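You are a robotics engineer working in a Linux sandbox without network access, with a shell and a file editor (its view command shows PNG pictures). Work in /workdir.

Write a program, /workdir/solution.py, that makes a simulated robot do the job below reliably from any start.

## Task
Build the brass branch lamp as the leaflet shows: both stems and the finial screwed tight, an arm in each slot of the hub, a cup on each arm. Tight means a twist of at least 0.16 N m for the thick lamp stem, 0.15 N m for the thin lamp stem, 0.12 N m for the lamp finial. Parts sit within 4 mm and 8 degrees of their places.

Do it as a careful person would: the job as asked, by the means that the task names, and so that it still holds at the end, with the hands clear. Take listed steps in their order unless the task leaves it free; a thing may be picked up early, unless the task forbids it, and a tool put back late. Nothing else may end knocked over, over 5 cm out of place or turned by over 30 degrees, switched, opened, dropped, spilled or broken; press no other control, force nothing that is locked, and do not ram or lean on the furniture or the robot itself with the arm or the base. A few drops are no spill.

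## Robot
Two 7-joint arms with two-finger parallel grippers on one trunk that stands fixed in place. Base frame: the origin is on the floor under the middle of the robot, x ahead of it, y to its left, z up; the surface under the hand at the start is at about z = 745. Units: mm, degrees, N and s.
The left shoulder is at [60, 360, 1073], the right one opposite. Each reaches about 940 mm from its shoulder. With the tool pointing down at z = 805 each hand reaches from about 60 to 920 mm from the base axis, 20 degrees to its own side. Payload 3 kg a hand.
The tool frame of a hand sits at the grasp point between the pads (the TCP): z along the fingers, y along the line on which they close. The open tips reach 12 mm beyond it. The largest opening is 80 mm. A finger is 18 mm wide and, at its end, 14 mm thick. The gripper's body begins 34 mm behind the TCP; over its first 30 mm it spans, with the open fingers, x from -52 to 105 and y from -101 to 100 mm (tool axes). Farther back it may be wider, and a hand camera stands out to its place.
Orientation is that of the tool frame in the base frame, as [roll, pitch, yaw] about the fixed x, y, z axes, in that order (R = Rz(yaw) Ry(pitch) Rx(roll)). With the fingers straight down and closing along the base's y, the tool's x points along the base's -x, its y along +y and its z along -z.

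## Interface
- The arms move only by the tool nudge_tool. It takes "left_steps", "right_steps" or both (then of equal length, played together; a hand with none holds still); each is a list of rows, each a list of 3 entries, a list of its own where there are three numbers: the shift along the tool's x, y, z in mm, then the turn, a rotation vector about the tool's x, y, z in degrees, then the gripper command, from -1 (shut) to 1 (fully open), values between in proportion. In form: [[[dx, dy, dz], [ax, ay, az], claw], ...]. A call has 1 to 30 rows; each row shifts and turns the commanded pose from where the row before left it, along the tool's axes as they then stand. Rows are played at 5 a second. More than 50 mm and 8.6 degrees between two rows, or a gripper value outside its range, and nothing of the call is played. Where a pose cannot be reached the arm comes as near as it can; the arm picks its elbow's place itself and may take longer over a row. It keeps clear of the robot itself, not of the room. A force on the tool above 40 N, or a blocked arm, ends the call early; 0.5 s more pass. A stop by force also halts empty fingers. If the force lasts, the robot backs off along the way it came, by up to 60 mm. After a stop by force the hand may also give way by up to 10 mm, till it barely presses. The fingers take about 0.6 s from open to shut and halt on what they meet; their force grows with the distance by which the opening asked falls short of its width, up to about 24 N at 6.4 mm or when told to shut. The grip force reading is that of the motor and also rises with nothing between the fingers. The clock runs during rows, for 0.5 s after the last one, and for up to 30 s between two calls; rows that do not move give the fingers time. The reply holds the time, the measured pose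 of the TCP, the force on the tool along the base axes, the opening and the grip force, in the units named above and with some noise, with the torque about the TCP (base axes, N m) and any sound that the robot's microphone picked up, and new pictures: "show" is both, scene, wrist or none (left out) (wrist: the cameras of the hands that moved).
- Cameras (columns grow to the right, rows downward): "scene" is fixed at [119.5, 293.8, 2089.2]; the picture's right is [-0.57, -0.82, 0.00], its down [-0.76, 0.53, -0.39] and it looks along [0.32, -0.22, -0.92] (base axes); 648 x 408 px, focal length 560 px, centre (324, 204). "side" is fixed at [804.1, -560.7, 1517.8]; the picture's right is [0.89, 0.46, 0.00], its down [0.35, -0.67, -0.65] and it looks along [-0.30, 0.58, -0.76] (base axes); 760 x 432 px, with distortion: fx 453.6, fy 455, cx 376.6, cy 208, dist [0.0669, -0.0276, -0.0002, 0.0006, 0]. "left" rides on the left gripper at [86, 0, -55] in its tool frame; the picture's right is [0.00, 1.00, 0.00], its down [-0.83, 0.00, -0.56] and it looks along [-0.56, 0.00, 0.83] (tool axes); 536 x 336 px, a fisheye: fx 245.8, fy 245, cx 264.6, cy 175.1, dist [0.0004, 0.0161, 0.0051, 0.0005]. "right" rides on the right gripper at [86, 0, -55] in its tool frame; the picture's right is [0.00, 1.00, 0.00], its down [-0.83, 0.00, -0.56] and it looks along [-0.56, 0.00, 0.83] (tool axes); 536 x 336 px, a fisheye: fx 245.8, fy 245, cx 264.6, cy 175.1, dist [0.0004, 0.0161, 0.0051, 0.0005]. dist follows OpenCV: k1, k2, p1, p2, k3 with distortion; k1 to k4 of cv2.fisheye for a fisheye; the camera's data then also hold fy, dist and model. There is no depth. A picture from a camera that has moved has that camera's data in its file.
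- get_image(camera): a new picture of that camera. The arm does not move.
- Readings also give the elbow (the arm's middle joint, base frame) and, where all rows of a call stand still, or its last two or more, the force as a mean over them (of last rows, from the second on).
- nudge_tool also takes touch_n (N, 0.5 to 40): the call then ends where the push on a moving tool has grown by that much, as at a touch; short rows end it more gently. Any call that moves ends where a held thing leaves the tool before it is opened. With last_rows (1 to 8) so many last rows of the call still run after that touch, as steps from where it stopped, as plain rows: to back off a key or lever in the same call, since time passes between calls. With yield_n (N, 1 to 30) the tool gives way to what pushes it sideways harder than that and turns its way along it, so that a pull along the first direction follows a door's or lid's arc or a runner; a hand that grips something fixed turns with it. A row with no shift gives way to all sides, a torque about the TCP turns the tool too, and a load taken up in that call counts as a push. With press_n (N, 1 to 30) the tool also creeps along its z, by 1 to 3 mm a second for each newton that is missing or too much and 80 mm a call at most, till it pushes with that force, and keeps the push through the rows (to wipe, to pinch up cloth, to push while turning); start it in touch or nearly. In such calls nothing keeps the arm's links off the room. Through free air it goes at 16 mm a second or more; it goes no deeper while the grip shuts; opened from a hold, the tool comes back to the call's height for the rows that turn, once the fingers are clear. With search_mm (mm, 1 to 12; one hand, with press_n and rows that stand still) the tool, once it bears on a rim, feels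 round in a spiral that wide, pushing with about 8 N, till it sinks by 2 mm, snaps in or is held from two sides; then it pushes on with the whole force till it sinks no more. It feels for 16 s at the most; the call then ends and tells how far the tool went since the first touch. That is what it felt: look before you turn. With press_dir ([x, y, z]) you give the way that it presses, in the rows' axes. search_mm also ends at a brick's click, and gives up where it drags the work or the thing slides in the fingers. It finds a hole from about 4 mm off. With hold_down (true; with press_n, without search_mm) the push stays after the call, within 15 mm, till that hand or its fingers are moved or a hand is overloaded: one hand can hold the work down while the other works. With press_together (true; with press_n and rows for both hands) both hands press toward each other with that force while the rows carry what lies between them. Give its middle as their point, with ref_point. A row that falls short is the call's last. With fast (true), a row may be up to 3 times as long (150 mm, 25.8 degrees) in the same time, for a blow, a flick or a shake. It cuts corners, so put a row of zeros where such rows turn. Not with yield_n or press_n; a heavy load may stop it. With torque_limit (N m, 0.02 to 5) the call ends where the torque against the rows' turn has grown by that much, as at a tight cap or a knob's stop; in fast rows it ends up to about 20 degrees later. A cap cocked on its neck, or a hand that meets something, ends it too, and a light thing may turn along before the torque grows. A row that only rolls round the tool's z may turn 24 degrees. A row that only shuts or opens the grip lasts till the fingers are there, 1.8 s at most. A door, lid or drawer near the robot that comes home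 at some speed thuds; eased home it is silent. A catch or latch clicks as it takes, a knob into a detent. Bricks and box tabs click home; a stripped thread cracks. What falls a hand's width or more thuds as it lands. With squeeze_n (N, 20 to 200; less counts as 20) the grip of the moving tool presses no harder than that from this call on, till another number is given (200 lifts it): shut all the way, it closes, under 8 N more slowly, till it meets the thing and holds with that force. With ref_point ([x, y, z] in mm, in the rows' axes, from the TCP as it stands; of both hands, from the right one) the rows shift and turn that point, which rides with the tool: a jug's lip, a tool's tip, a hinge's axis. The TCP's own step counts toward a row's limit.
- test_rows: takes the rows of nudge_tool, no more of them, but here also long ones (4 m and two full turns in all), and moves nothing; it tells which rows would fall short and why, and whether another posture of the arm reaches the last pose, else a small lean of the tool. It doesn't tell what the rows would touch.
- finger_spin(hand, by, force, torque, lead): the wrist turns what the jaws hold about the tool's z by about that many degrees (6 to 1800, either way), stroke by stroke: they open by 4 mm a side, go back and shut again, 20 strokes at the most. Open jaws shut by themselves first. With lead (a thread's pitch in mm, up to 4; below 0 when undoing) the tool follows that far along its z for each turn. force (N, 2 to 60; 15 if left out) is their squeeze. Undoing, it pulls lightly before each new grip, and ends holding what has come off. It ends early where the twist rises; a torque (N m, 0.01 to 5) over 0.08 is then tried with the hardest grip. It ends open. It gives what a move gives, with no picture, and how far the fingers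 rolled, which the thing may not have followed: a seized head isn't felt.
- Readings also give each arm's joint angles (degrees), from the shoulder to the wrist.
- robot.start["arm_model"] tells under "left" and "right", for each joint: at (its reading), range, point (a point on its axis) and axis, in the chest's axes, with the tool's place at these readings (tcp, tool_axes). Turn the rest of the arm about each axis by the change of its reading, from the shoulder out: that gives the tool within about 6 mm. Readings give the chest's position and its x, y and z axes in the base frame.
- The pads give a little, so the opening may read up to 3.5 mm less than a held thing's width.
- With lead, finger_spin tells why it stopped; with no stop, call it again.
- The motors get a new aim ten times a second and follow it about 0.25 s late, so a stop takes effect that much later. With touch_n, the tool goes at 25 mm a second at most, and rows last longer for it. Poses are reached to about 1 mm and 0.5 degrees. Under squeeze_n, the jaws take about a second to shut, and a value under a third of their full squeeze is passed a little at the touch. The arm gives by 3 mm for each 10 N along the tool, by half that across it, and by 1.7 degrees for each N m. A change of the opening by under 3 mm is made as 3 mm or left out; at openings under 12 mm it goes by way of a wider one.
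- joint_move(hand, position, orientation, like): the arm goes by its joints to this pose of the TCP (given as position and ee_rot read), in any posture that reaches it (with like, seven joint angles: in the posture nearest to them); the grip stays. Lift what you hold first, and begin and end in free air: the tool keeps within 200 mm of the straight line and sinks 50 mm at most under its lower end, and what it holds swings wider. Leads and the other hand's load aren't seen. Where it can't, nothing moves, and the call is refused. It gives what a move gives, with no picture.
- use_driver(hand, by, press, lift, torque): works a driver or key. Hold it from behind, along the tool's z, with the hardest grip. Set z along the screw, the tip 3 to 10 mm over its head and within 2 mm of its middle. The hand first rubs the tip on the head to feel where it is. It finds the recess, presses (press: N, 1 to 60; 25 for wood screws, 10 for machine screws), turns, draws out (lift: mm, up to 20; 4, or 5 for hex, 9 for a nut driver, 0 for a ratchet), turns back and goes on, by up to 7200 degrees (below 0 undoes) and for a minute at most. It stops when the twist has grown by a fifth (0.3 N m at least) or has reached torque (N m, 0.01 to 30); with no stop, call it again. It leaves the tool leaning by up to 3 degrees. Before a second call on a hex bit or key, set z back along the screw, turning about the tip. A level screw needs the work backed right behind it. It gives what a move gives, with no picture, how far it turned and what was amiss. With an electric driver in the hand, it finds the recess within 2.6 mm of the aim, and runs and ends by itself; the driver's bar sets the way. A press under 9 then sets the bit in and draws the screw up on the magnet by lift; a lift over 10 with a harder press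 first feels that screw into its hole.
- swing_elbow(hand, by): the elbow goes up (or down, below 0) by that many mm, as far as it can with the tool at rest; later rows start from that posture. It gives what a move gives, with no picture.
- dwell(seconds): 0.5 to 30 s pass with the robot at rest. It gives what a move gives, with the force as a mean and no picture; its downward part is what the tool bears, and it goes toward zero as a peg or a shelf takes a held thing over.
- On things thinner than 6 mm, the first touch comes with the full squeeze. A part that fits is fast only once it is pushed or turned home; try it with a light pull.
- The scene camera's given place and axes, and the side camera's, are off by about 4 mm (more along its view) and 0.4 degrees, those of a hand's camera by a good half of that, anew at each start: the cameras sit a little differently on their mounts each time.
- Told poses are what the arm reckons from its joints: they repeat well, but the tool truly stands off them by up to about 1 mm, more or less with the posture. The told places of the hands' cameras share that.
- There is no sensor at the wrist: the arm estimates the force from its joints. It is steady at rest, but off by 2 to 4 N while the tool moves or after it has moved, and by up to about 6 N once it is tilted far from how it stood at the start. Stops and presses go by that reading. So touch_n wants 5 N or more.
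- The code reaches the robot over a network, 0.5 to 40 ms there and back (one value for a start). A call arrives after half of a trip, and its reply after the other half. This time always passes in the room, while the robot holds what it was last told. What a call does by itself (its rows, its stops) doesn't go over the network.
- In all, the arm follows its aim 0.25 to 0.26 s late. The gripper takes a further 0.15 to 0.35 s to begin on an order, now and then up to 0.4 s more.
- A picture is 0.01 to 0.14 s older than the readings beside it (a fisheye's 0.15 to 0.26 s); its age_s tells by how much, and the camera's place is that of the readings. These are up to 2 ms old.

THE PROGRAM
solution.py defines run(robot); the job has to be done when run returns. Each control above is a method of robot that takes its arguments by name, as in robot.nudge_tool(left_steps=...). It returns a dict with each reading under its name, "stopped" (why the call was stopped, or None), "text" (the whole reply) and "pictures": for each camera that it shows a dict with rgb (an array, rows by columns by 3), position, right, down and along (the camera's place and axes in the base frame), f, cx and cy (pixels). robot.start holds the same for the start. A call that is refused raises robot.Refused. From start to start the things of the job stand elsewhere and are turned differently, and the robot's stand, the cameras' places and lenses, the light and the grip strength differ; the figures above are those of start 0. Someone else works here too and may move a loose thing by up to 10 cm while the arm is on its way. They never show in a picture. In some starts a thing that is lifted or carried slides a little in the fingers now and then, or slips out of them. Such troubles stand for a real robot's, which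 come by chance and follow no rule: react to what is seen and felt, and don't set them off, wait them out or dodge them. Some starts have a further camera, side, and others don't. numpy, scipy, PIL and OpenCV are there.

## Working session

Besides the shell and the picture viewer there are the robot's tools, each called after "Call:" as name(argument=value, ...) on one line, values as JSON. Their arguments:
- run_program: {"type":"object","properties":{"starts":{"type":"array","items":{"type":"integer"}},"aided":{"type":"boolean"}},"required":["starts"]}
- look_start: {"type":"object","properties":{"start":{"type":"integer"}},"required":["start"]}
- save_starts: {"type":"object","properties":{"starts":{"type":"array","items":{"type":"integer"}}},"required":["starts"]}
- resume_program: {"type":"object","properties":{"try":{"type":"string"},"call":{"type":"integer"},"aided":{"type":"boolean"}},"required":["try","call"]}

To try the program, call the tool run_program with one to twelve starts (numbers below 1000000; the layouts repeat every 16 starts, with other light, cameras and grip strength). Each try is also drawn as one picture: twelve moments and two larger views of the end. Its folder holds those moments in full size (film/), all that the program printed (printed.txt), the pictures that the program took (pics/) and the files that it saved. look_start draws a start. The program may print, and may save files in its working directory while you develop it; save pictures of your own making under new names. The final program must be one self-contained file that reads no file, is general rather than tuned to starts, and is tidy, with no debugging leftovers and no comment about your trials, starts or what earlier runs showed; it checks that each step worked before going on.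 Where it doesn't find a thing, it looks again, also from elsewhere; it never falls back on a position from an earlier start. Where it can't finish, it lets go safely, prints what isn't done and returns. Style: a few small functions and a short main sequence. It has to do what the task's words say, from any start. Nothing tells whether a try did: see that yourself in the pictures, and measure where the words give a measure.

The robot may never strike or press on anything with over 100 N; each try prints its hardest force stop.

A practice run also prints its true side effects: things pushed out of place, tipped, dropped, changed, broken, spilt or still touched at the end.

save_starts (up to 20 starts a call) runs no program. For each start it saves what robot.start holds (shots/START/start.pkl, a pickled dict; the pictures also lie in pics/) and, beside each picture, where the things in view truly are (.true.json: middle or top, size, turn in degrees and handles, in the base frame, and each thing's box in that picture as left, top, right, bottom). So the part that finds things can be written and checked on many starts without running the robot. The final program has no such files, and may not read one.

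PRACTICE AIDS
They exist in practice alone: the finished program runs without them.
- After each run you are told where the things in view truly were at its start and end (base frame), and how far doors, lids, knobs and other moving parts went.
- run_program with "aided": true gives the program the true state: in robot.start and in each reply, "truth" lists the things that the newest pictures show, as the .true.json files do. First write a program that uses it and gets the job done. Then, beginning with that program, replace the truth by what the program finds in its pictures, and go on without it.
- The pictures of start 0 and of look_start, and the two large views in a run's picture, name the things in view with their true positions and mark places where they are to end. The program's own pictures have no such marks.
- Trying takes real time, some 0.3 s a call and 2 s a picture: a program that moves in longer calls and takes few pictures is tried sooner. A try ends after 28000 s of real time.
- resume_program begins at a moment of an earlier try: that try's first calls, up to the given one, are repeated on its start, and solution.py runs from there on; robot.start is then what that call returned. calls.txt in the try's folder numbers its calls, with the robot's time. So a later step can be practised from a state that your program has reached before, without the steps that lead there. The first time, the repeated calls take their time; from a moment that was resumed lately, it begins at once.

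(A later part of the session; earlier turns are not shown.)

```bash
cd /workdir; cat src/j_carry.py
```

```text
# ---------------------------------------------------------------- taking and passing parts

def close_on(hand, part, hold):
    """Shuts the fingers on a part; tells whether they hold it as meant."""
    hand.grip(0)
    if hand.width > part.shape.widths[hold] + 2:   # a part that lies askew needs time to turn
        hand.play(still=5)
    log("  width", hand.width, "nominal", part.shape.widths[hold])  #DEV
    return abs(hand.width - part.shape.widths[hold]) < 2.5 + 0.05 * hand.width


def take(hand, part, hold, ideal):
    """Records a part in the hand, squared by the pads; ideal is where the tool would be for an exact grasp."""
    off = inverse(ideal) @ hand.pose
    grasp = part.shape.grasps[hold] @ shift(off[0, 3], 0, off[2, 3]) @ turn(Y, rotation_vector(off)[1])
    part.put(hand.pose @ inverse(grasp), hand)
    hand.part, hand.hold = part, hold


def check_hold(hand, views):
    """Measures how the part sits in the fingers; tells whether it was made out."""
    part = hand.part
    if hand.empty:
        raise Trouble(f"the {part.shape.name} has slipped out")
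    alone = all(view.hand is hand for view in views)   # its own camera judges distance badly, and tells only of a clear slide
    result = locate(part.shape, part.pose, views, [1 if alone else 2, 0.6, 2.5, 2, 4, 1.5], hand.pose)
    if result.support < 0.6:
        slid = locate(part.shape, part.pose, views, [4, 0.6, 5, 3, 14, 3], hand.pose)
        result = slid if slid.support > 0.6 and slid.merit > result.merit + 15 else result
    change = inverse(hand.pose) @ result.pose @ inverse(part.pose) @ hand.pose  #DEV
    log("  hold", part.shape.name, "support %.2f" % result.support, result.merit, "change", change[:3, 3], rotation_vector(change))  #DEV
    if result.support > 0.45 and not (alone and np.less(gap(result.pose @ hand.grasp, hand.pose), (5, 12)).all()):
        part.put(result.pose, hand)
    tru(part)  #DEV
    return result.support > 0.45


def release(hand):
    """Opens the fingers where they are; returns the part that they held."""
    part, hand.part = hand.part, None
    if part:
        part.put(part.pose)
    if hand.opening < 1:
        hand.grip(hand.width + 2 * PLAY)
    return part


def let_go(hand):
    release(hand)
    hand.move(hand.aim @ BACK[2])


def pick(bench, choice, least=None):
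    """Looks at the chosen part from close by, adjusts the grasp to it and lifts it; returns the hand."""
    hand, part, shape = choice.hand, choice.part, choice.part.shape
    log("pick", shape.name, hand.name, "hold", choice.hold, "cost %.1f" % choice.cost, brief(part.pose))  #DEV
    park(bench, hand.other)
    for _ in range(3):
        travel(bench, hand, choice.tool @ BACK[2], choice.joints)
        result = locate(shape, part.pose, [hand.look()], FLAT)
        log("  see support %.2f" % result.support, "moved", gap(result.pose, part.pose))  #DEV
        part.put(result.pose)
        tru(part)  #DEV
        choice = result.support > 0.35 and (best_pick(bench, [hand], [part], PLAIN, least, choice)
                                            or best_pick(bench, [hand], [part], STRAINED, least, choice))
        if not choice:
            raise Trouble(f"the {shape.name} is not where it was")
        if np.less(gap(hand.pose, choice.tool @ BACK[2]), (20, 20)).all():
            break
    width = shape.widths[choice.hold]
    hand.opening = min(width + 2 * PLAY, 80)
    hand.move(choice.tool @ BACK[1], 12)
    low = bench.tip_height(choice.tool[None], np.array([width]))[0] < 1.5
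    short = hand.feel(choice.tool @ shift(z=1.5 * low), 3)
    log("  short %.1f" % short, "low", low)  #DEV
    if short > 4.5 or not close_on(hand, part, choice.hold):
        bench.missed.append(choice.tool)
        let_go(hand)
        raise Trouble(f"the {shape.name} was not gripped")
    bench.loose.remove(part)
    take(hand, part, choice.hold, part.pose @ choice.turn @ shape.grasps[choice.hold])
    hand.move(LIFT @ hand.aim, 12)
    check_hold(hand, [hand.look()])
    return hand


def meeting(bench, giver, least):
    """The best way for the other hand to take a part over: its grasp, and both hands' poses and joint angles."""
    taker, shape = giver.other, giver.part.shape
    places = meeting_places(bench, shape)
    after = crowding(shape, giver.grasp, giver.width) + least[taker]
    first, giving = bench.rate(giver, (places @ giver.grasp)[:, None] @ BACK[[2, 0]], giver.width, giver.part)
    first += giver.effort(giving[:, 1])
    places, first, giving = (column[np.argsort(first)[:40]] for column in (places, first, giving[:, 1]))
    options = []
    for index in np.argsort(after, None)[:6]:
        turned, hold = np.unravel_index(index, after.shape)
        grasp = shape.turns[turned] @ shape.grasps[hold]
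        second, taking = bench.rate(taker, (places @ grasp)[:, None] @ BACK[[0, 2]], shape.widths[hold], giver.part)
        cost = first + second + after[turned, hold] + taker.effort(taking[:, 1])
        options += [(cost[i], hold, grasp, places[i], giving[i], taking[i]) for i in np.flatnonzero(np.isfinite(cost))]
    for cost, hold, grasp, place, giving, taking in sorted(options, key=lambda option: option[0]):
        arms = ball_room(taker.chain.links(taking), giver.balls(giving)).min()
        if min(arms, ball_room(giver.chain.links(giving[None]), taker.balls(taking[0]))[0]) > 10:
            log("handover", giver.name, "to hold", hold, "cost %.1f" % cost, brief(place))  #DEV
            return hold, grasp, place, giving, taking[1]


def hand_over(bench, giver, hold, grasp, place, giving, taking):
    """Passes a part to the other hand, unless it is seen to have slid to where that grasp has no room."""
    taker, part = giver.other, giver.part
    park(bench, taker)
    travel(bench, giver, place @ giver.grasp, giving)
    travel(bench, taker, part.pose @ grasp @ BACK[2], taking)
    if not check_hold(giver, [giver.look(), taker.look()]):
        raise Trouble(f"the {part.shape.name} is not seen in the fingers")
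    turned = gap(part.shape.turns @ part.shape.grasps[hold], grasp)[1].argmin()
    if np.isinf(crowding(part.shape, giver.grasp, giver.width, 0)[turned, hold]) or gap(part.pose, place)[1] > 20:
        return
    taker.opening = min(part.shape.widths[hold] + 2 * PLAY, 80)
    taker.move(part.pose @ grasp @ shift(z=-45), 8)
    if taker.feel(part.pose @ grasp) > 3 or not close_on(taker, part, hold):
        let_go(taker)
        raise Trouble(f"the {part.shape.name} was not handed over")
    ideal = part.pose @ grasp
    release(giver)
    take(taker, part, hold, ideal)
    giver.move(giver.aim @ BACK[2])
    check_hold(taker, [giver.look(), taker.look()])


def resting_poses(hand):
    """How the held part may be set down on the origin, and at what cost; as a last resort it is left to topple."""
    shape = hand.part.shape
    rests = [min(rest @ shape.turns, key=lambda turned: (turned @ hand.grasp)[2, 2]) for rest in shape.rests]
    for rest, cost in [(rest, 0) for rest in rests] + [(DOWN @ hand.part.offset, 60)]:
        rest = shift(*-apply(rest, shape.middle)[:2], -apply(rest, shape.cloud)[:, 2].min()) @ rest
        fall = max(0, -2 - apply(rest @ hand.grasp, finger_points(hand.width, FINGER_CORNERS))[:, 2].min())
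        if (rest @ hand.grasp)[2, 2] < -0.6:
            yield shift(z=fall) @ rest, cost + 3 * fall + 3 * (rest @ hand.grasp)[2, 2]


def put_down(bench, hand, taker=None):
    """Sets the held part down in a free spot of the board; with a taker, in one where that hand can pick it up."""
    part, shape = hand.part, hand.part.shape
    spots = np.array([(x, y) for x in range(-110, 111, 22) for y in range(-350, 351, 25)]) + bench.board
    free = np.minimum(cKDTree(bench.obstacles(part)[:, :2]).query(spots)[0], norm(spots - bench.lamp[0].pose[:2, 3]) - 125)
    free = np.minimum(free - norm(shape.cloud - shape.middle).max(), 25)
    spots = spots[np.argsort(norm(spots - (400, 0 if taker else hand.pose[1, 3])) - 20 * free)[:16]]
    rests, costs = map(np.array, zip(*resting_poses(hand)))
    places = (shift(*spots.T, BOARD)[:, None, None] @ yaws(45)[:, None] @ rests).reshape(-1, 4, 4)
    tools = places @ hand.grasp
    cost, joints = bench.rate(hand, np.stack([tools @ BACK[2], tools, shift(z=40) @ tools], 1), hand.width, part)
    if taker:
        cost += np.minimum(bench.rate(taker, (places @ shape.grasps[0])[:, None] @ BACK, shape.widths[0], part)[0], 50)
    best = np.argmin(cost + np.resize(costs, len(cost)))
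    if np.isinf(cost[best]):
        raise Trouble(f"there is no place for the {shape.name}")
    log("put down", brief(places[best]), cost[best], costs[best % len(costs)])  #DEV
    park(bench, hand.other)
    travel(bench, hand, shift(z=40) @ tools[best], joints[best, 2])
    hand.feel(shift(z=-2) @ tools[best], 3)
    part.put(places[best])
    bench.loose.append(part)
    let_go(hand)


def fetch(bench, shape, goal):
    """Gets a part into a hand, and into a grasp, that can seat it at the goal."""
    direct, least = prospects(bench, shape, goal)
    log("fetch", shape.name, brief(goal), "direct", [cost[shape.seating] for cost in direct.values()])  #DEV
    for _ in range(10):
        hand = next((hand for hand in bench.hands if hand.part), None)
        if not hand:
            choice = next_pick(bench, shape, least)
            hand = pick(bench, choice, least if choice.part.shape is shape else None)
        if hand.part.shape is not shape:
            put_down(bench, hand)
            continue
        now = np.inf
        if shape.seating[hand.hold] and hand.grasp[2, 2] < (-0.98 if shape.thread else 0):
            now = seating_ways(bench, hand, shape, goal, hand.grasp[None], hand.width)[0][0]
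        passed = (passes(bench, shape)[hand][hand.hold] + least[hand.other]).min()
        relayed = relay_cost(shape, direct)[hand.hold]
        if now <= min(passed, relayed) + 2 and np.isfinite(now):
            return hand
        way = passed < relayed and meeting(bench, hand, least)
        if way:
            hand_over(bench, hand, *way)
        else:
            put_down(bench, hand, min(direct, key=lambda other: direct[other].min()))
    raise Trouble(f"no hand can seat the {shape.name}")
```

```bash
cd /workdir; cat src/k_fit.py src/l_main.py
```

```text
# ---------------------------------------------------------------- looking at the lamp

def fit_lamp(bench, views, doubt, pivot):
    """The fit of the lamp as a whole."""
    foot = bench.lamp[0]
    outline = Outline([apply(inverse(foot.pose) @ part.pose, piece) for part in bench.lamp for piece in part.shape.pieces])
    result = locate(outline, foot.pose, views, doubt, pivot)
    log("  lamp", views[0].hand.name, "support %.2f" % result.support, result.merit, "moved", (result.pose - foot.pose)[:3, 3], "to", result.pose[:2, 3])  #DEV
    return result


def find_lamp(bench, views):
    """Corrects where the lamp stands."""
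    result = views and fit_lamp(bench, views, [4, 4, 0.01, 0.01, 0.01, 0.01], bench.lamp[0].pose)
    if not result or result.support < 0.4:
        raise Trouble("the lamp is not seen where it was")
    bench.lamp[0].put(result.pose)


def aligned(bench, view):
    """A view, corrected by the lamp in it: the arms reckon their places a little differently, and the lamp may give."""
    result = fit_lamp(bench, [view], [2, 2, 1, 0.15, 0.15, 0.15], view.frame)
    if result.support > 0.4:
        view.told = bench.lamp[0].pose @ inverse(result.pose) @ view.told
    return view


def find_slots(bench, views):
    """Corrects how the hub is turned, by its slots and by the arms in them, which have some play."""
    arms, marks = [place for place in bench.places if place.shape is ARM], copy(SLOTS)
    marks.outlines = [Outline([apply(arm.offset, piece) for piece in ARM.pieces]) if arm in bench.lamp else Outline([slot], True)
                      for arm, slot in zip(arms, SLOTS.pieces)]
    hub = arms[0].carrier
    fits = [fit(marks, hub.pose @ turn(Z, yaw), views, [0.3, 0.3, 0.05, 0.01, 0.01, 6], hub.pose) for yaw in range(-32, 33, 8)]
    best = max(fits, key=lambda result: result.merit)
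    log("  slots", [(round(f.support, 2), round(rotation_vector(inverse(hub.pose) @ f.pose)[2], 1)) for f in fits])  #DEV
    if best.support < 0.25:
        raise Trouble("the hub's slots are not seen")
    yaw = rotation_vector(inverse(hub.pose) @ best.pose)[2]
    if abs(yaw) > 2 * any(arm in bench.lamp for arm in arms):
        hub.put(hub.pose @ turn(Z, yaw), hub.carrier)
    tru(hub)  #DEV


def height_over(part, goal):
    return apply(part.pose - goal, part.shape.tip)[2]


def on_lamp(shape, goal, views, height=0):
    """The fit of a part at its place on the lamp, or so high above that place."""
    doubt = [0.4, 0.4, 3, 0.7, 1.5, 1.5] if shape is ARM else [0.4, 0.4, 3, 1.5, 1.5, 8]
    guesses = shift(z=np.unique([0, np.clip(round(height), 0, shape.entry)])) @ goal
    result = max((locate(shape, guess, views, doubt, guess @ shift(*shape.tip)) for guess in guesses), key=lambda one: one.merit)
    off = inverse(goal) @ result.pose  #DEV
    log("  seated?", shape.name, "support %.2f" % result.support, result.merit, off[:3, 3], rotation_vector(off))  #DEV
    tru(Part(shape, result.pose))  #DEV
    return result


def sits(result, goal):
    off = inverse(goal) @ result.pose
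    return result.support > 0.45 and -4.5 < off[2, 3] < 3 and off[2, 2] > 0.993


def sight_costs(target, tools, obstacles, spare):
    """What distance and hindrances cost the camera at these poses; what is within spare of the target does not hinder."""
    rays = (tools @ MOUNT)[:, :3, 3] - target
    beams = as_balls(target + (rays / norm(rays)[:, None])[:, None] * np.arange(spare, 150, 9)[:, None])
    return norm(rays) / 60 + np.clip(12 - ball_room(beams, np.vstack(obstacles)), 0, None) / 2


def look_at_lamp(bench):
    """Looks at the lamp from both sides."""
    views = []
    for hand, heading in zip(bench.hands, (-60, 60)):
        eye = apply(bench.lamp[0].pose @ turn(Z, heading), (-165, 0, 255))
        views += peek_from(bench, hand, eye, heading, 42)
    find_lamp(bench, views)
    return views


def look_closely(bench, place):
    """Looks at a place on the lamp with each hand, from close by."""
    target = apply(place.pose, place.shape.middle)
    tools = sights(target, range(0, 360, 20), (25, 40, 55), (150, 190, 240))
    others = [as_balls(part.cloud[::2]) for part in bench.lamp if part not in (place, place.carrier)]
    costs = sight_costs(target, tools, others, 30)
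    costs += 4 * (place.shape is ARM) * ((tools @ MOUNT)[:, :3, 2] @ place.pose[:3, 0]) ** 2
    return [aligned(bench, view) for hand in bench.hands for view in peek(bench, hand, tools, costs)]


def watch(bench, hand, way, joints):
    """Brings the other hand to where its camera sees from the side what this one seats; returns that view in a list."""
    watcher, tip = hand.other, apply(way[1] @ hand.part.offset, hand.part.shape.tip)
    if watcher.width < 75:
        watcher.grip(80)
    tools = sights(tip, range(0, 360, 15), (10, 20, 30), (160, 190, 220, 260), (-5, 10, 24))
    tools = tools[tools[:, 2, 2] < -0.62]
    rays = (tools @ MOUNT)[:, :3, 3] - tip
    rays /= norm(rays)[:, None]
    costs = sight_costs(tip, tools, [hand_balls(way[1], hand.width), *(as_balls(part.cloud[::2]) for part in bench.lamp)], 15)
    costs += 4 * rays[:, 2] + 5 * (rays @ way[1, :3, 0]) ** 2
    body = [as_balls(apply(tool, BODY_SKIN[::5]), 20) for tool in way]
    return peek(bench, watcher, tools, costs, np.vstack([*body, *hand.chain.links(joints), hand.balls()]) + [0, 0, 0, 12])


# ---------------------------------------------------------------- seating parts

SWEEP = np.array([(x, y * way, 0) for x, way in ((0, 1), (0.6, -1), (-0.6, 1)) for y in (1, 0, -1)] + [(0, 0, 0)])


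def rocked(shape, place, angle):
    """A part's pose, turned about its tip so that the outer end of an arm comes up."""
    return place @ shift(*shape.tip) @ turn(Y, -angle) @ shift(*-shape.tip)


def check_aim(hand, look):
    """Measures the hold from the side; a clear tilt counts only if the hand's own camera agrees."""
    before = hand.part.offset
    if check_hold(hand, look()) and gap(before, hand.part.offset)[1] < 2.5:
        return True
    hand.part.offset = before
    return check_hold(hand, look(own=True))


def lower(hand, aim, radius):
    """Lowers the held part till it has entered, feeling round if it meets a rim; returns how it is pushed aside there."""
    shape = hand.part.shape
    hand.aim = between(hand.aim, hand.pose, 0.5)
    hand.go(shift(z=shape.entry + 2) @ aim @ hand.grasp)
    unloaded, target = hand.force, shift(z=max(shape.entry - 6, shape.thread - 0.5)) @ aim @ hand.grasp
    short = hand.feel(target, 2)
    if short > 1.2:
        hand.play(shift(*(radius * SWEEP @ aim[:3, :3].T + max(short - 1.5, 0) * Z).T) @ target)
        hand.feel(target, 2)
    log("  short %.1f, then at %.1f" % (short, height_over(hand.part, aim)))  #DEV
    return (hand.force - unloaded)[:2]


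def insert(hand, goal, look):
    """Aims the held part and lowers it onto its carrier; tells whether it has gone in."""
    part, shape = hand.part, hand.part.shape
    aim = rocked(shape, goal @ shift(x=0.5), 2) if shape is ARM else goal   # an arm jams if its outer end hangs down
    for radius in (1.5, 2.2, 1.2):
        hand.move(aim @ shift(3.5 * (shape is ARM), 0, shape.entry + HOVER) @ hand.grasp, 15)
        if check_aim(hand, look):
            push = lower(hand, aim, radius)
            check_aim(hand, look)
            log("  tip off", apply(inverse(goal) @ part.pose, shape.tip) - shape.tip, "entry", shape.entry)  #DEV
            if height_over(part, goal) < shape.entry - (0.4 if shape.thread else 3):
                return True
            aim = shift(*np.clip(push / 5, -1, 1)) @ aim   # a chamfer pushes toward the middle of the hole
    return False


def press_home(hand, goal):
    """Pushes a part that has gone in the rest of the way down, and rocks it where it jams."""
    part = hand.part
    for _ in range(3 if part.shape is ARM else 1):
        if hand.feel(shift(z=-max(height_over(part, goal), 0) - 1) @ hand.aim, 2, 9) < 2:
            break
        hand.go(rocked(part.shape, part.pose, 2.5) @ hand.grasp)
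    log("  pressed to %.1f" % height_over(part, goal))  #DEV


def settle(bench, hand, goal, eyes):
    """Presses the held part home and lets go, and grips it again while it is seen to stay high; tells whether it sits."""
    part = hand.part
    for attempt in range(3):
        press_home(hand, goal)
        release(hand)
        result = on_lamp(part.shape, goal, [aligned(bench, eye.look()) for eye in eyes], height_over(part, goal))
        if sits(result, goal):
            return True
        if attempt == 2 or result.support < 0.45 or not close_on(hand, part, hand.hold):
            return False
        hand.part = part
        part.put(result.pose, hand)
        hand.go(rocked(part.shape, part.pose, 3 * (part.shape is ARM)) @ hand.grasp)


def snug(hand):
    """A last twist with the full grip, till the fingers slip; it also draws up the threads below."""
    opening = hand.opening
    hand.grip(0)
    hand.play(hand.aim @ turn(Z, np.arange(2, 15, 2)), still=2, torque_limit=0.6)
    loaded = hand.torque[2]  #DEV
    hand.grip(opening)
    log("  TWIST %.2f" % (loaded - hand.torque[2]))  #DEV


def tighten(hand, shape, twist, least=0):
    """Turns the part between the fingers; tells whether, after at least so many degrees, the twist rose above that given."""
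    turned = 0
    for margin in (1.5, 1.5, 1.5, 1.25, 1.1):   # a weak grip slips before the larger margin is reached
        reply = hand.read(hand.robot.finger_spin(hand=hand.name, by=1440, force=15, torque=margin * twist, lead=1.25))
        hand.aim, hand.opening = hand.pose, float(hand.width)
        turned += abs(reply["fingers rolled"])
        if "rose to the torque" in reply["text"] and turned >= least:
            snug(hand)
            return True
        if "hold nothing" in reply["text"]:
            hand.grip(shape.widths[0] + 2 * PLAY)
            break
    return False


def screw(bench, hand, goal):
    """Screws the held part down its stud; tells whether it has become tight."""
    shape = release(hand).shape
    park(bench, hand.other)
    heading = np.degrees(np.arctan2(hand.pose[1, 1], hand.pose[0, 1])) - 90
    hand.move(pose(position=(*goal[:2, 3], hand.pose[2, 3])) @ turn(Z, heading) @ DOWN)
    return tighten(hand, shape, shape.twist, 600)


def present(bench, hand, place):
    """Brings the held part near its place, and the other hand to watch; returns the goal as seen, the way and the side views."""
    _, (goal,), (way,), (joints,) = seating_ways(bench, hand, place.shape, place.pose, hand.grasp[None], hand.width)
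    place.put(goal, place.carrier)
    log("seat", place.shape.name, hand.name, brief(goal))  #DEV
    park(bench, hand.other)
    travel(bench, hand, way[0], joints[0])
    views = [hand.look()]
    find_lamp(bench, views)
    check_hold(hand, views)
    side = [aligned(bench, view) for view in watch(bench, hand, way, joints)]
    if not check_hold(hand, views + side) or gap(goal @ hand.grasp, way[2])[1] > 12:
        raise Trouble(f"the {place.shape.name} has slid in the fingers")
    carrier = place.carrier.pose
    if place.shape is CUP:   # an arm has play in its slot
        carrier = fit(ARM, carrier, views + side, [0.4, 0.4, 0.4, 0.5, 0.7, 1.5], carrier @ shift(*ARM.tip)).pose
        log("  arm at", (carrier - place.carrier.pose)[:3, 3], rotation_vector(inverse(place.carrier.pose) @ carrier))  #DEV
    return carrier @ place.offset, way, side


def seat(bench, hand, place):
    """Seats the held part in its place, under the eye of the other hand, and lets go of it."""
    shape = place.shape
    goal, way, side = present(bench, hand, place)

    def look(own=shape in (CUP, HUB)):   # from the side, a finger hides most of a cup, and the hub's top mirrors the room
        return [aligned(bench, hand.other.look()) for _ in side] + ([hand.look()] if own or not side else [])

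    try:
        if not insert(hand, goal, look):
            raise Trouble(f"the {shape.name} does not go in")
    except Trouble:
        hand.feel(shift(z=(way[1] - hand.pose)[2, 3]) @ hand.aim, 5, 15)
        hand.feel(way[0], 10, 12)
        raise
    seated = screw(bench, hand, goal) if shape.thread else settle(bench, hand, goal, bench.hands if side else [hand])
    if seated:
        bench.lamp.append(place)
    let_go(hand)
    if not seated:
        raise Trouble(f"the {shape.name} does not sit right")


# ---------------------------------------------------------------- the job

def free_hands(bench):
    """Backs the hands away from whatever they are close to, and sets down what they hold."""
    for hand in bench.hands:
        hand.play(still=2)
        if hand.empty:
            release(hand)
        balls = np.vstack([bench.obstacles(hand.part), hand.other.balls()])
        if hand.pose[2, 3] < BOARD + 40 or hand_room(hand.pose[None], hand.width, balls)[0] < 12:
            hand.feel(LIFT @ hand.aim if hand.part else hand.aim @ BACK[2], 10, 12)
    for hand in bench.hands:
        if hand.part:
            put_down(bench, hand)


def find_strays(bench):
    """Looks for missing parts on the lamp itself, at the places that they were meant for."""
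    views = []
    for place in bench.vacant():
        if bench.missing(place.shape) and (place.carrier in bench.lamp or place.shape is CUP and len(bench.lamp) > len(COLUMN)):
            views = views or look_at_lamp(bench)
            result = on_lamp(place.shape, place.pose, views)
            if sits(result, place.pose) and result.support > 0.55 and place.carrier in bench.lamp:
                bench.lamp.append(place)
                continue
            result = max((locate(place.shape, shift(z=up) @ place.pose, views, ASKEW) for up in (4, place.shape.entry)),
                         key=lambda result: result.merit)
            if result.support > 0.55:
                bench.loose.append(Part(place.shape, result.pose))


def look_round(bench):
    """Finds the parts; while any is missing, looks again from elsewhere."""
    for aside in (0, 70, -70):
        survey(bench, aside)
        if bench.lamp:
            find_strays(bench)
        if not any(bench.missing(shape) for shape in KIT):
            return
    if not bench.lamp:
        raise Trouble("the foot is not found")


def draw_near(bench, hand):
    """Slides the lamp by its thick stem toward the robot, if its far side would be out of reach."""
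    foot = bench.lamp[0]
    moves = np.array([(-x, y, 0) for x in range(0, 46, 15) for y in (-20, 0, 20) if np.hypot(x, y) < 48])
    others = cKDTree(np.vstack([part.cloud for part in bench.loose] + [BLOCKS[:, :3] + (*bench.board, 0)])[:, :2])
    ends = foot.pose[:2, 3] + moves[:, :2]
    room = others.query(ends)[0]
    move = moves[np.argmin(np.maximum(ends[:, 0], 650) + norm(moves) / 20 - np.minimum(room, 110) / 3 + 99 * (room < 74))]
    log("draw near", move)  #DEV
    if move[0]:
        hand.feel(hand.aim @ inverse(BACK[2]), 10)
        hand.grip(0)
        hand.move(shift(*move) @ hand.aim, 5)
        foot.put(shift(*move) @ foot.pose)
        let_go(hand)


def turn_hub(bench, hub):
    """Chooses the turn of the hub at which the hands reach its slots most easily."""
    turns = hub.pose @ turn(Z, np.arange(0, 72, 6))
    tools = shift(z=30) @ turns[:, None, None] @ IN_SLOTS[:, None] @ ARM.grasps[1:3]
    awkward = np.min([hand.chain.reach(tools.reshape(-1, 4, 4))[1] for hand in bench.hands], 0)
    cost = np.minimum(awkward.reshape(tools.shape[:3]).min(2), 20).sum(1)
    log("hub turn", cost)  #DEV
    hub.put(turns[np.argmin(cost + np.roll(cost, 1) + np.roll(cost, -1))], hub.carrier)


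def mount(bench, place):
    hand = fetch(bench, place.shape, place.pose)
    seat(bench, hand, place)
    return hand


def build_column(bench):
    for place in bench.vacant():
        if place.shape is HUB:
            turn_hub(bench, place)
        if place.shape in COLUMN:
            hand = mount(bench, place)
            if place.shape is THICK:
                draw_near(bench, hand)
            checkpoint(bench)  #DEV


def build_branches(bench):
    """Mounts the arms from the farthest to the nearest, then the cups from left to right."""
    find_slots(bench, look_at_lamp(bench))
    for shape, axis in ((ARM, 0), (CUP, 1)):
        for place in sorted(bench.vacant(), key=lambda place: -place.pose[axis, 3]):
            if place.shape is shape:
                mount(bench, place)
                checkpoint(bench)  #DEV


def retighten(bench):
    """Twists the finial once more: the three threads lie in a row, so each of them bears that twist."""
    finial = bench.places[len(COLUMN)]
    choice = best_pick(bench, bench.hands, [finial], PLAIN[:1])
    if not choice:
        raise Trouble("the finial is out of reach")
    hand, grasp = choice.hand, inverse(finial.pose) @ choice.tool
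    park(bench, hand.other)
    travel(bench, hand, choice.tool @ BACK[2], choice.joints)
    find_lamp(bench, [hand.look()])
    hand.opening = FINIAL.widths[0] + 2 * PLAY
    hand.move(finial.pose @ grasp @ BACK[1], 12)
    tight = hand.feel(finial.pose @ grasp, 3) < 3 and tighten(hand, FINIAL, THICK.twist)
    let_go(hand)
    checkpoint(bench)  #DEV
    if not tight:
        raise Trouble("the threads are not felt to be tight")


def inspect(bench):
    """Looks over the arms and cups once more; one that does not sit right no longer counts as mounted."""
    views = look_at_lamp(bench)
    find_slots(bench, views)
    for part in [part for part in bench.lamp if part.shape in (ARM, CUP)]:
        if not (sits(on_lamp(part.shape, part.pose, views), part.pose)
                or sits(on_lamp(part.shape, part.pose, look_closely(bench, part)), part.pose)):
            bench.lamp = [other for other in bench.lamp if part not in (other, other.carrier)]
            raise Trouble(f"one {part.shape.name} no longer sits right")


def build(bench):
    """Builds on from what stands; after trouble it looks round anew, as long as that leads further."""
    progress = []
    while len(progress) < 16 and progress.count(len(bench.lamp)) < 5:
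        try:
            free_hands(bench)
            look_round(bench)
            build_column(bench)
            build_branches(bench)
            retighten(bench)
            inspect(bench)
            return True
        except Exception as trouble:
            print("Setback:", trouble)
            log("UNEXPECTED", __import__("traceback").format_exc()) if not isinstance(trouble, Trouble) else None  #DEV
            log("TROUBLE", trouble)  #DEV
            on_trouble(bench)  #DEV
            progress.append(len(bench.lamp))
    return False


def clear_away(bench):
    """Empties and parks the hands; what cannot be set down in a chosen spot is lowered where it is."""
    with suppress(Exception):
        free_hands(bench)
    for hand in bench.hands:
        try:
            if hand.part:
                hand.feel(shift(z=TABLE - hand.pose[2, 3]) @ hand.aim)
                let_go(hand)
            park(bench, hand)
        except Exception as trouble:
            print(f"Not done: the {hand.name} hand is not parked, as", trouble)


def run(robot):
    warnings.simplefilter("ignore")
    bench = Bench(robot)
    inspected = build(bench)
    clear_away(bench)
    if inspected:
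        print("The lamp is built.")
    else:
        print("Not done:", ", ".join([place.shape.name for place in bench.vacant()] + ["the last check of threads and seats"]))
```

View /workdir/start0/pics/000_scene.png

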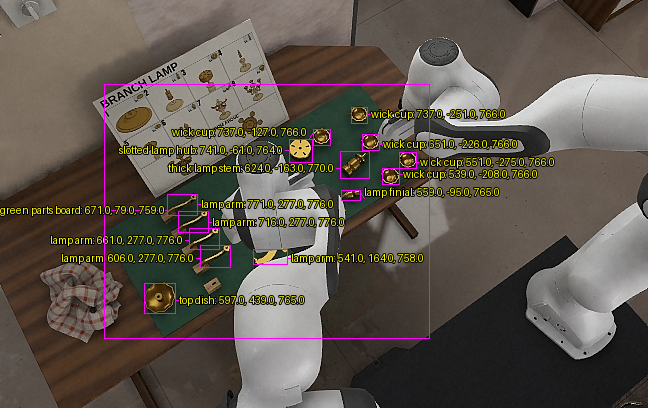

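```bash
cd /workdir; ls runs | tail -60 | tr '\n' ' '; echo; grep -l "slipped" runs/*/printed.txt | while read f; do echo "$f: $(grep -c slipped $f) $(grep slipped $f | sort | uniq -c | tr '\n' ';')"; done; cat src/b_shapes.py
```

```text
020_start3 020_start4 020_start5 021_start3 022_start11 023_start11 024_start11 025_start11 026_start16 026_start17 026_start18 026_start20 026_start22 026_start23 026_start24 026_start25 026_start26 026_start28 026_start30 026_start31 027_start11 028_start0 028_start1 028_start2 028_start7 029_start3 029_start4 029_start5 029_start7 030_start3 031_start3 032_start3 033_start38 033_start40 033_start41 033_start42 034_start44 034_start45 034_start46 034_start47 035_start48 035_start49 035_start50 035_start59 036_start100 036_start101 036_start102 036_start103 037_start104 037_start105 037_start106 037_start107 037_start108 037_start109 037_start110 037_start111 037_start112 037_start113 037_start114 037_start115 
runs/029_start3/printed.txt: 1       1 Setback: the cup has slipped out;
runs/029_start4/printed.txt: 2       1 Setback: the arm has slipped out;      1 Setback: the thick stem has slipped out;
runs/029_start5/printed.txt: 1       1 Setback: the arm has slipped out;
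runs/034_start45/printed.txt: 1       1 Setback: the arm has slipped out;
runs/035_start49/printed.txt: 1       1 Setback: the thin stem has slipped out;
runs/037_start106/printed.txt: 1       1 Setback: the arm has slipped out;
runs/037_start107/printed.txt: 3       3 Setback: the arm has slipped out;
runs/037_start109/printed.txt: 1       1 Setback: the thick stem has slipped out;
runs/037_start113/printed.txt: 1       1 Setback: the cup has slipped out;
runs/037_start115/printed.txt: 1       1 Setback: the finial has slipped out;


# ---------------------------------------------------------------- shapes

def box(xs, ys, zs):
    return np.array([(x, y, z) for x in xs for y in ys for z in zs], float)


def lathe(profile, sides=24):
    """The convex pieces of a turned part, from its radii and heights."""
    run = np.diff(profile, axis=0)
    hollows = 1 + np.flatnonzero(run[:-1, 0] * run[1:, 1] < run[:-1, 1] * run[1:, 0])
    ends, ring = [0, *hollows, len(run)], apply(yaws(360 / sides), X)
    return [np.vstack([r * ring + z * Z for r, z in profile[a:b + 1]]) for a, b in zip(ends, ends[1:])]


def plates(*outlines):
    return [np.array([(x, y, z) for x, z in corners for y in (-2.1, 2.1)]) for corners in outlines]


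def skin(pieces, step):
    """Points on the surface of convex pieces, about a step apart."""
    random, points = np.random.default_rng(0), list(pieces)
    for piece in pieces:
        faces = piece[ConvexHull(piece).simplices]
        areas = norm(np.cross(faces[:, 1] - faces[:, 0], faces[:, 2] - faces[:, 0]))
        chosen = random.choice(len(faces), int(3 * areas.sum() / step ** 2), p=areas / areas.sum())
        points.append((random.dirichlet([0.6] * 3, len(chosen))[:, None] @ faces[chosen])[:, 0])
    points = np.vstack(points)
    return points[np.unique(np.floor(points / step), axis=0, return_index=True)[1]]


class Outline:
    """Convex pieces, as a camera sees them: brass, or dark on brass."""

    def __init__(self, pieces, dark=False):
        self.pieces, self.dark, self.corners = pieces, dark, np.vstack(pieces)
        ends = np.cumsum([len(piece) for piece in pieces])
        self.spans = list(zip([0, *ends], ends))
        self.middle = (self.corners.min(0) + self.corners.max(0)) / 2
        self.outlines = [self]


class Shape(Outline):
    """A kind of part.

    rests:   its attitudes when it lies about; core is a point well inside it
    grasps:  poses of the tool on it and the widths there; seating counts the first ones, which may seat it
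    step:    the turn about its axis after which it looks the same
    seat:    how far above its carrier it sits; entry is how far its tip goes into or over the carrier
    thread:  how far it is then screwed down; twist is the torque that it needs, in N m
    """

    def __init__(self, name, pieces, core, rests, grasps, seating=1, step=30, seat=0, entry=0, tip=(0, 0, 0),
                 thread=0, twist=0):
        super().__init__(pieces)
        self.name, self.core, self.rests, self.step = name, np.array(core, float), rests, step
        self.seat, self.entry, self.tip, self.thread, self.twist = seat, entry, np.array(tip), thread, twist
        self.cloud, self.turns = skin(pieces, 3.5), yaws(step)
        self.grasps, self.widths = (np.array(column) for column in zip(*grasps))
        self.seating = np.arange(len(grasps)) < seating


def leaning(*angles):
    return list(turn(Y, np.array(angles)))


def across(height, width, *leans):
    """Grasps across a turned part: from its top (a lean of 0), its side or its bottom."""
    return [(shift(z=height) @ lean @ DOWN, width) for lean in leaning(*leans)]


def by_faces(x, z, *leans, sides=(0, 180)):
    """Grasps on the two faces of an arm, with the camera toward its tab (side 0) or toward its pin."""
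    return [(shift(x, 0, z) @ lean @ turn(Z, side) @ DOWN, 4.2) for lean in leaning(*leans) for side in sides]


def by_edges(x, z, slope, width, *leans):
    """Grasps on two edges of an arm, from either face."""
    return [(shift(x, 0, z) @ turn(Y, slope) @ turn(X, face) @ shift(z=6) @ lean @ turn(Z, side) @ DOWN, width)
            for lean in leaning(*leans) for face in (90, -90) for side in (0, 180)]


FOOT = Shape("foot", lathe([(65.5, 0), (66.1, 5), (61, 8), (40, 14), (15, 26), (18, 28), (18, 32), (4.5, 32), (4.5, 41)], 48),
             (0, 0, 5), leaning(0), across(38, 36, 0))
THICK = Shape("thick stem", lathe([(17.9, 0), (17.9, 10.6), (9.6, 15.7), (16.1, 23), (16.1, 42.9), (9.1, 51), (16.9, 56.2),
                                   (16.9, 60.2), (3.9, 60.2), (3.9, 89.7)]),
              (0, 0, 30), leaning(0, 90), across(61, 33.8, 0) + across(31, 32.2, -90, -72, 118),
              seat=32, entry=9, thread=5, twist=0.16)
HUB = Shape("hub", lathe([(29.8, 0), (29.8, 20), (28.1, 21.7)], 40),
            (0, 0, 11), leaning(0, 180), [(turn(Z, yaw) @ shift(z=16) @ DOWN, 60) for yaw in (0, 36)] + across(6, 60, 180),
            seating=2, step=72, seat=60, entry=30)
THIN = Shape("thin stem", lathe([(11.9, 0), (11.9, 10.5), (7.2, 16.5), (12.2, 23.7), (12.2, 43.5), (6.1, 52.1), (11, 59.3),
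                                 (11, 62.5), (3, 62.5), (3, 94.2)]),
             (0, 0, 33), leaning(0, 90), across(66, 22, 0) + across(33, 24.5, -90, -72, 118),
             seat=22, entry=8, thread=6, twist=0.15)
DISH = Shape("dish", lathe([(20.6, 0), (30.7, 7.5), (37, 13.8)], 10) + lathe([(9, 0), (9, 24)]),
             (0, 0, 10), leaning(0, 180, 162), across(25, 18, 0) + across(7, 70, 180, 162),
             step=36, seat=62, entry=32)
FINIAL = Shape("finial", lathe([(8.8, 0), (8.8, 10.6), (6.2, 13.3), (12.2, 18.4), (12.2, 30), (3.9, 41.2), (1.2, 47.8)]),
               (0, 0, 24), leaning(0, 92), across(31.5, 24.5, 0) + across(3, 17.6, -90, -75, 118),
               seat=24, entry=8, thread=6, twist=0.12)
CUP = Shape("cup", lathe([(12, 0), (12, 1.6), (6.5, 4), (6.5, 8)])
            + lathe([(6.7, 8), (13.5, 12.1), (19.1, 18.9), (22, 26.6)], 10),
            (0, 0, 20), leaning(0, 180, 66), across(26, 42, 0) + across(-2, 24, 180, -66, -90, 90),
            step=36, seat=12, entry=10.5)

PIN = shift(x=32)   # where an arm carries its cup
ARM_SEATING = [grasp for x, z, lean in [(13, 1, 20), (11, 1, 24), (10, 1, 28), (8, 2, 33), (6, 3, 40)]
               for grasp in by_faces(x, z, lean, sides=[180])]
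ARM = Shape("arm", plates([(-43, -3.9), (-43, -19.3), (-41.4, -22.5), (-34.4, -22.5), (-32.8, -19.3), (-32.8, -3.9)],
                          [(-43, -3.9), (-43, 10.4), (-28.2, 15.5), (-13.3, 10), (-23.9, -3.9)],
                          [(-23.9, -3.9), (-13.3, 10), (4.8, 4.6), (5.5, -12.8), (-10.8, -9.5)],
                          [(4.8, 4.6), (17.7, 5.5), (21.8, -8.9), (5.5, -12.8)],
                          [(17.7, 5.5), (24.7, 9.5), (37.3, 9.5), (36, 2.2), (21.8, -8.9)])
            + [apply(PIN, piece) for piece in lathe([(7.7, 9.5), (7.7, 12), (3, 12), (3, 20.2), (1.5, 22.4)], 16)],
            (-3, 0, -3), leaning(2, 14) + list(turn(Y, -4) @ turn(X, np.array([90, -90]))),
            ARM_SEATING + by_faces(8, 0, 0, 12) + by_faces(-24, 9, -45, sides=[0]) + by_faces(-36, 3, -100)
            + by_faces(-28, 15, -14) + by_faces(-10, 6, -14)
            + by_edges(-37.9, -21, 90, 9.5, 0, 12, -25) + by_edges(-3, -2, 14, 17.5, 0, -20, 20) + by_edges(12, -3, -9, 16.5, 0)
            + by_edges(-24, 5, 12, 19, 0) + by_edges(32, 22, 90, 6, 0),
            seating=len(ARM_SEATING), step=360, entry=19.3, tip=(-38, 0, -22.5))

SLOTS = Outline(list(apply(yaws(72), box((15.2, 24.8), (-2.05, 2.05), [22]))), dark=True)
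HUB.outlines.append(SLOTS)
IN_SLOTS = yaws(72) @ shift(58, 0, 25.2)   # the poses of the arms on the hub
FOOT_SPOT = np.array([20, 0])   # where the foot stands, from the board's middle
RACK = shift(np.arange(-120, 101, 55), 235, 0)   # the blocks that hold arms, from the board's middle
IN_RACK = RACK @ turn(Z, -90) @ shift(38, 0, 22.7) @ turn(Y, 2)
COLUMN = [THICK, HUB, THIN, DISH, FINIAL]
KIT = {FOOT: 1, DISH: 1, HUB: 1, THICK: 1, CUP: 5, THIN: 1, ARM: 5, FINIAL: 1}
```

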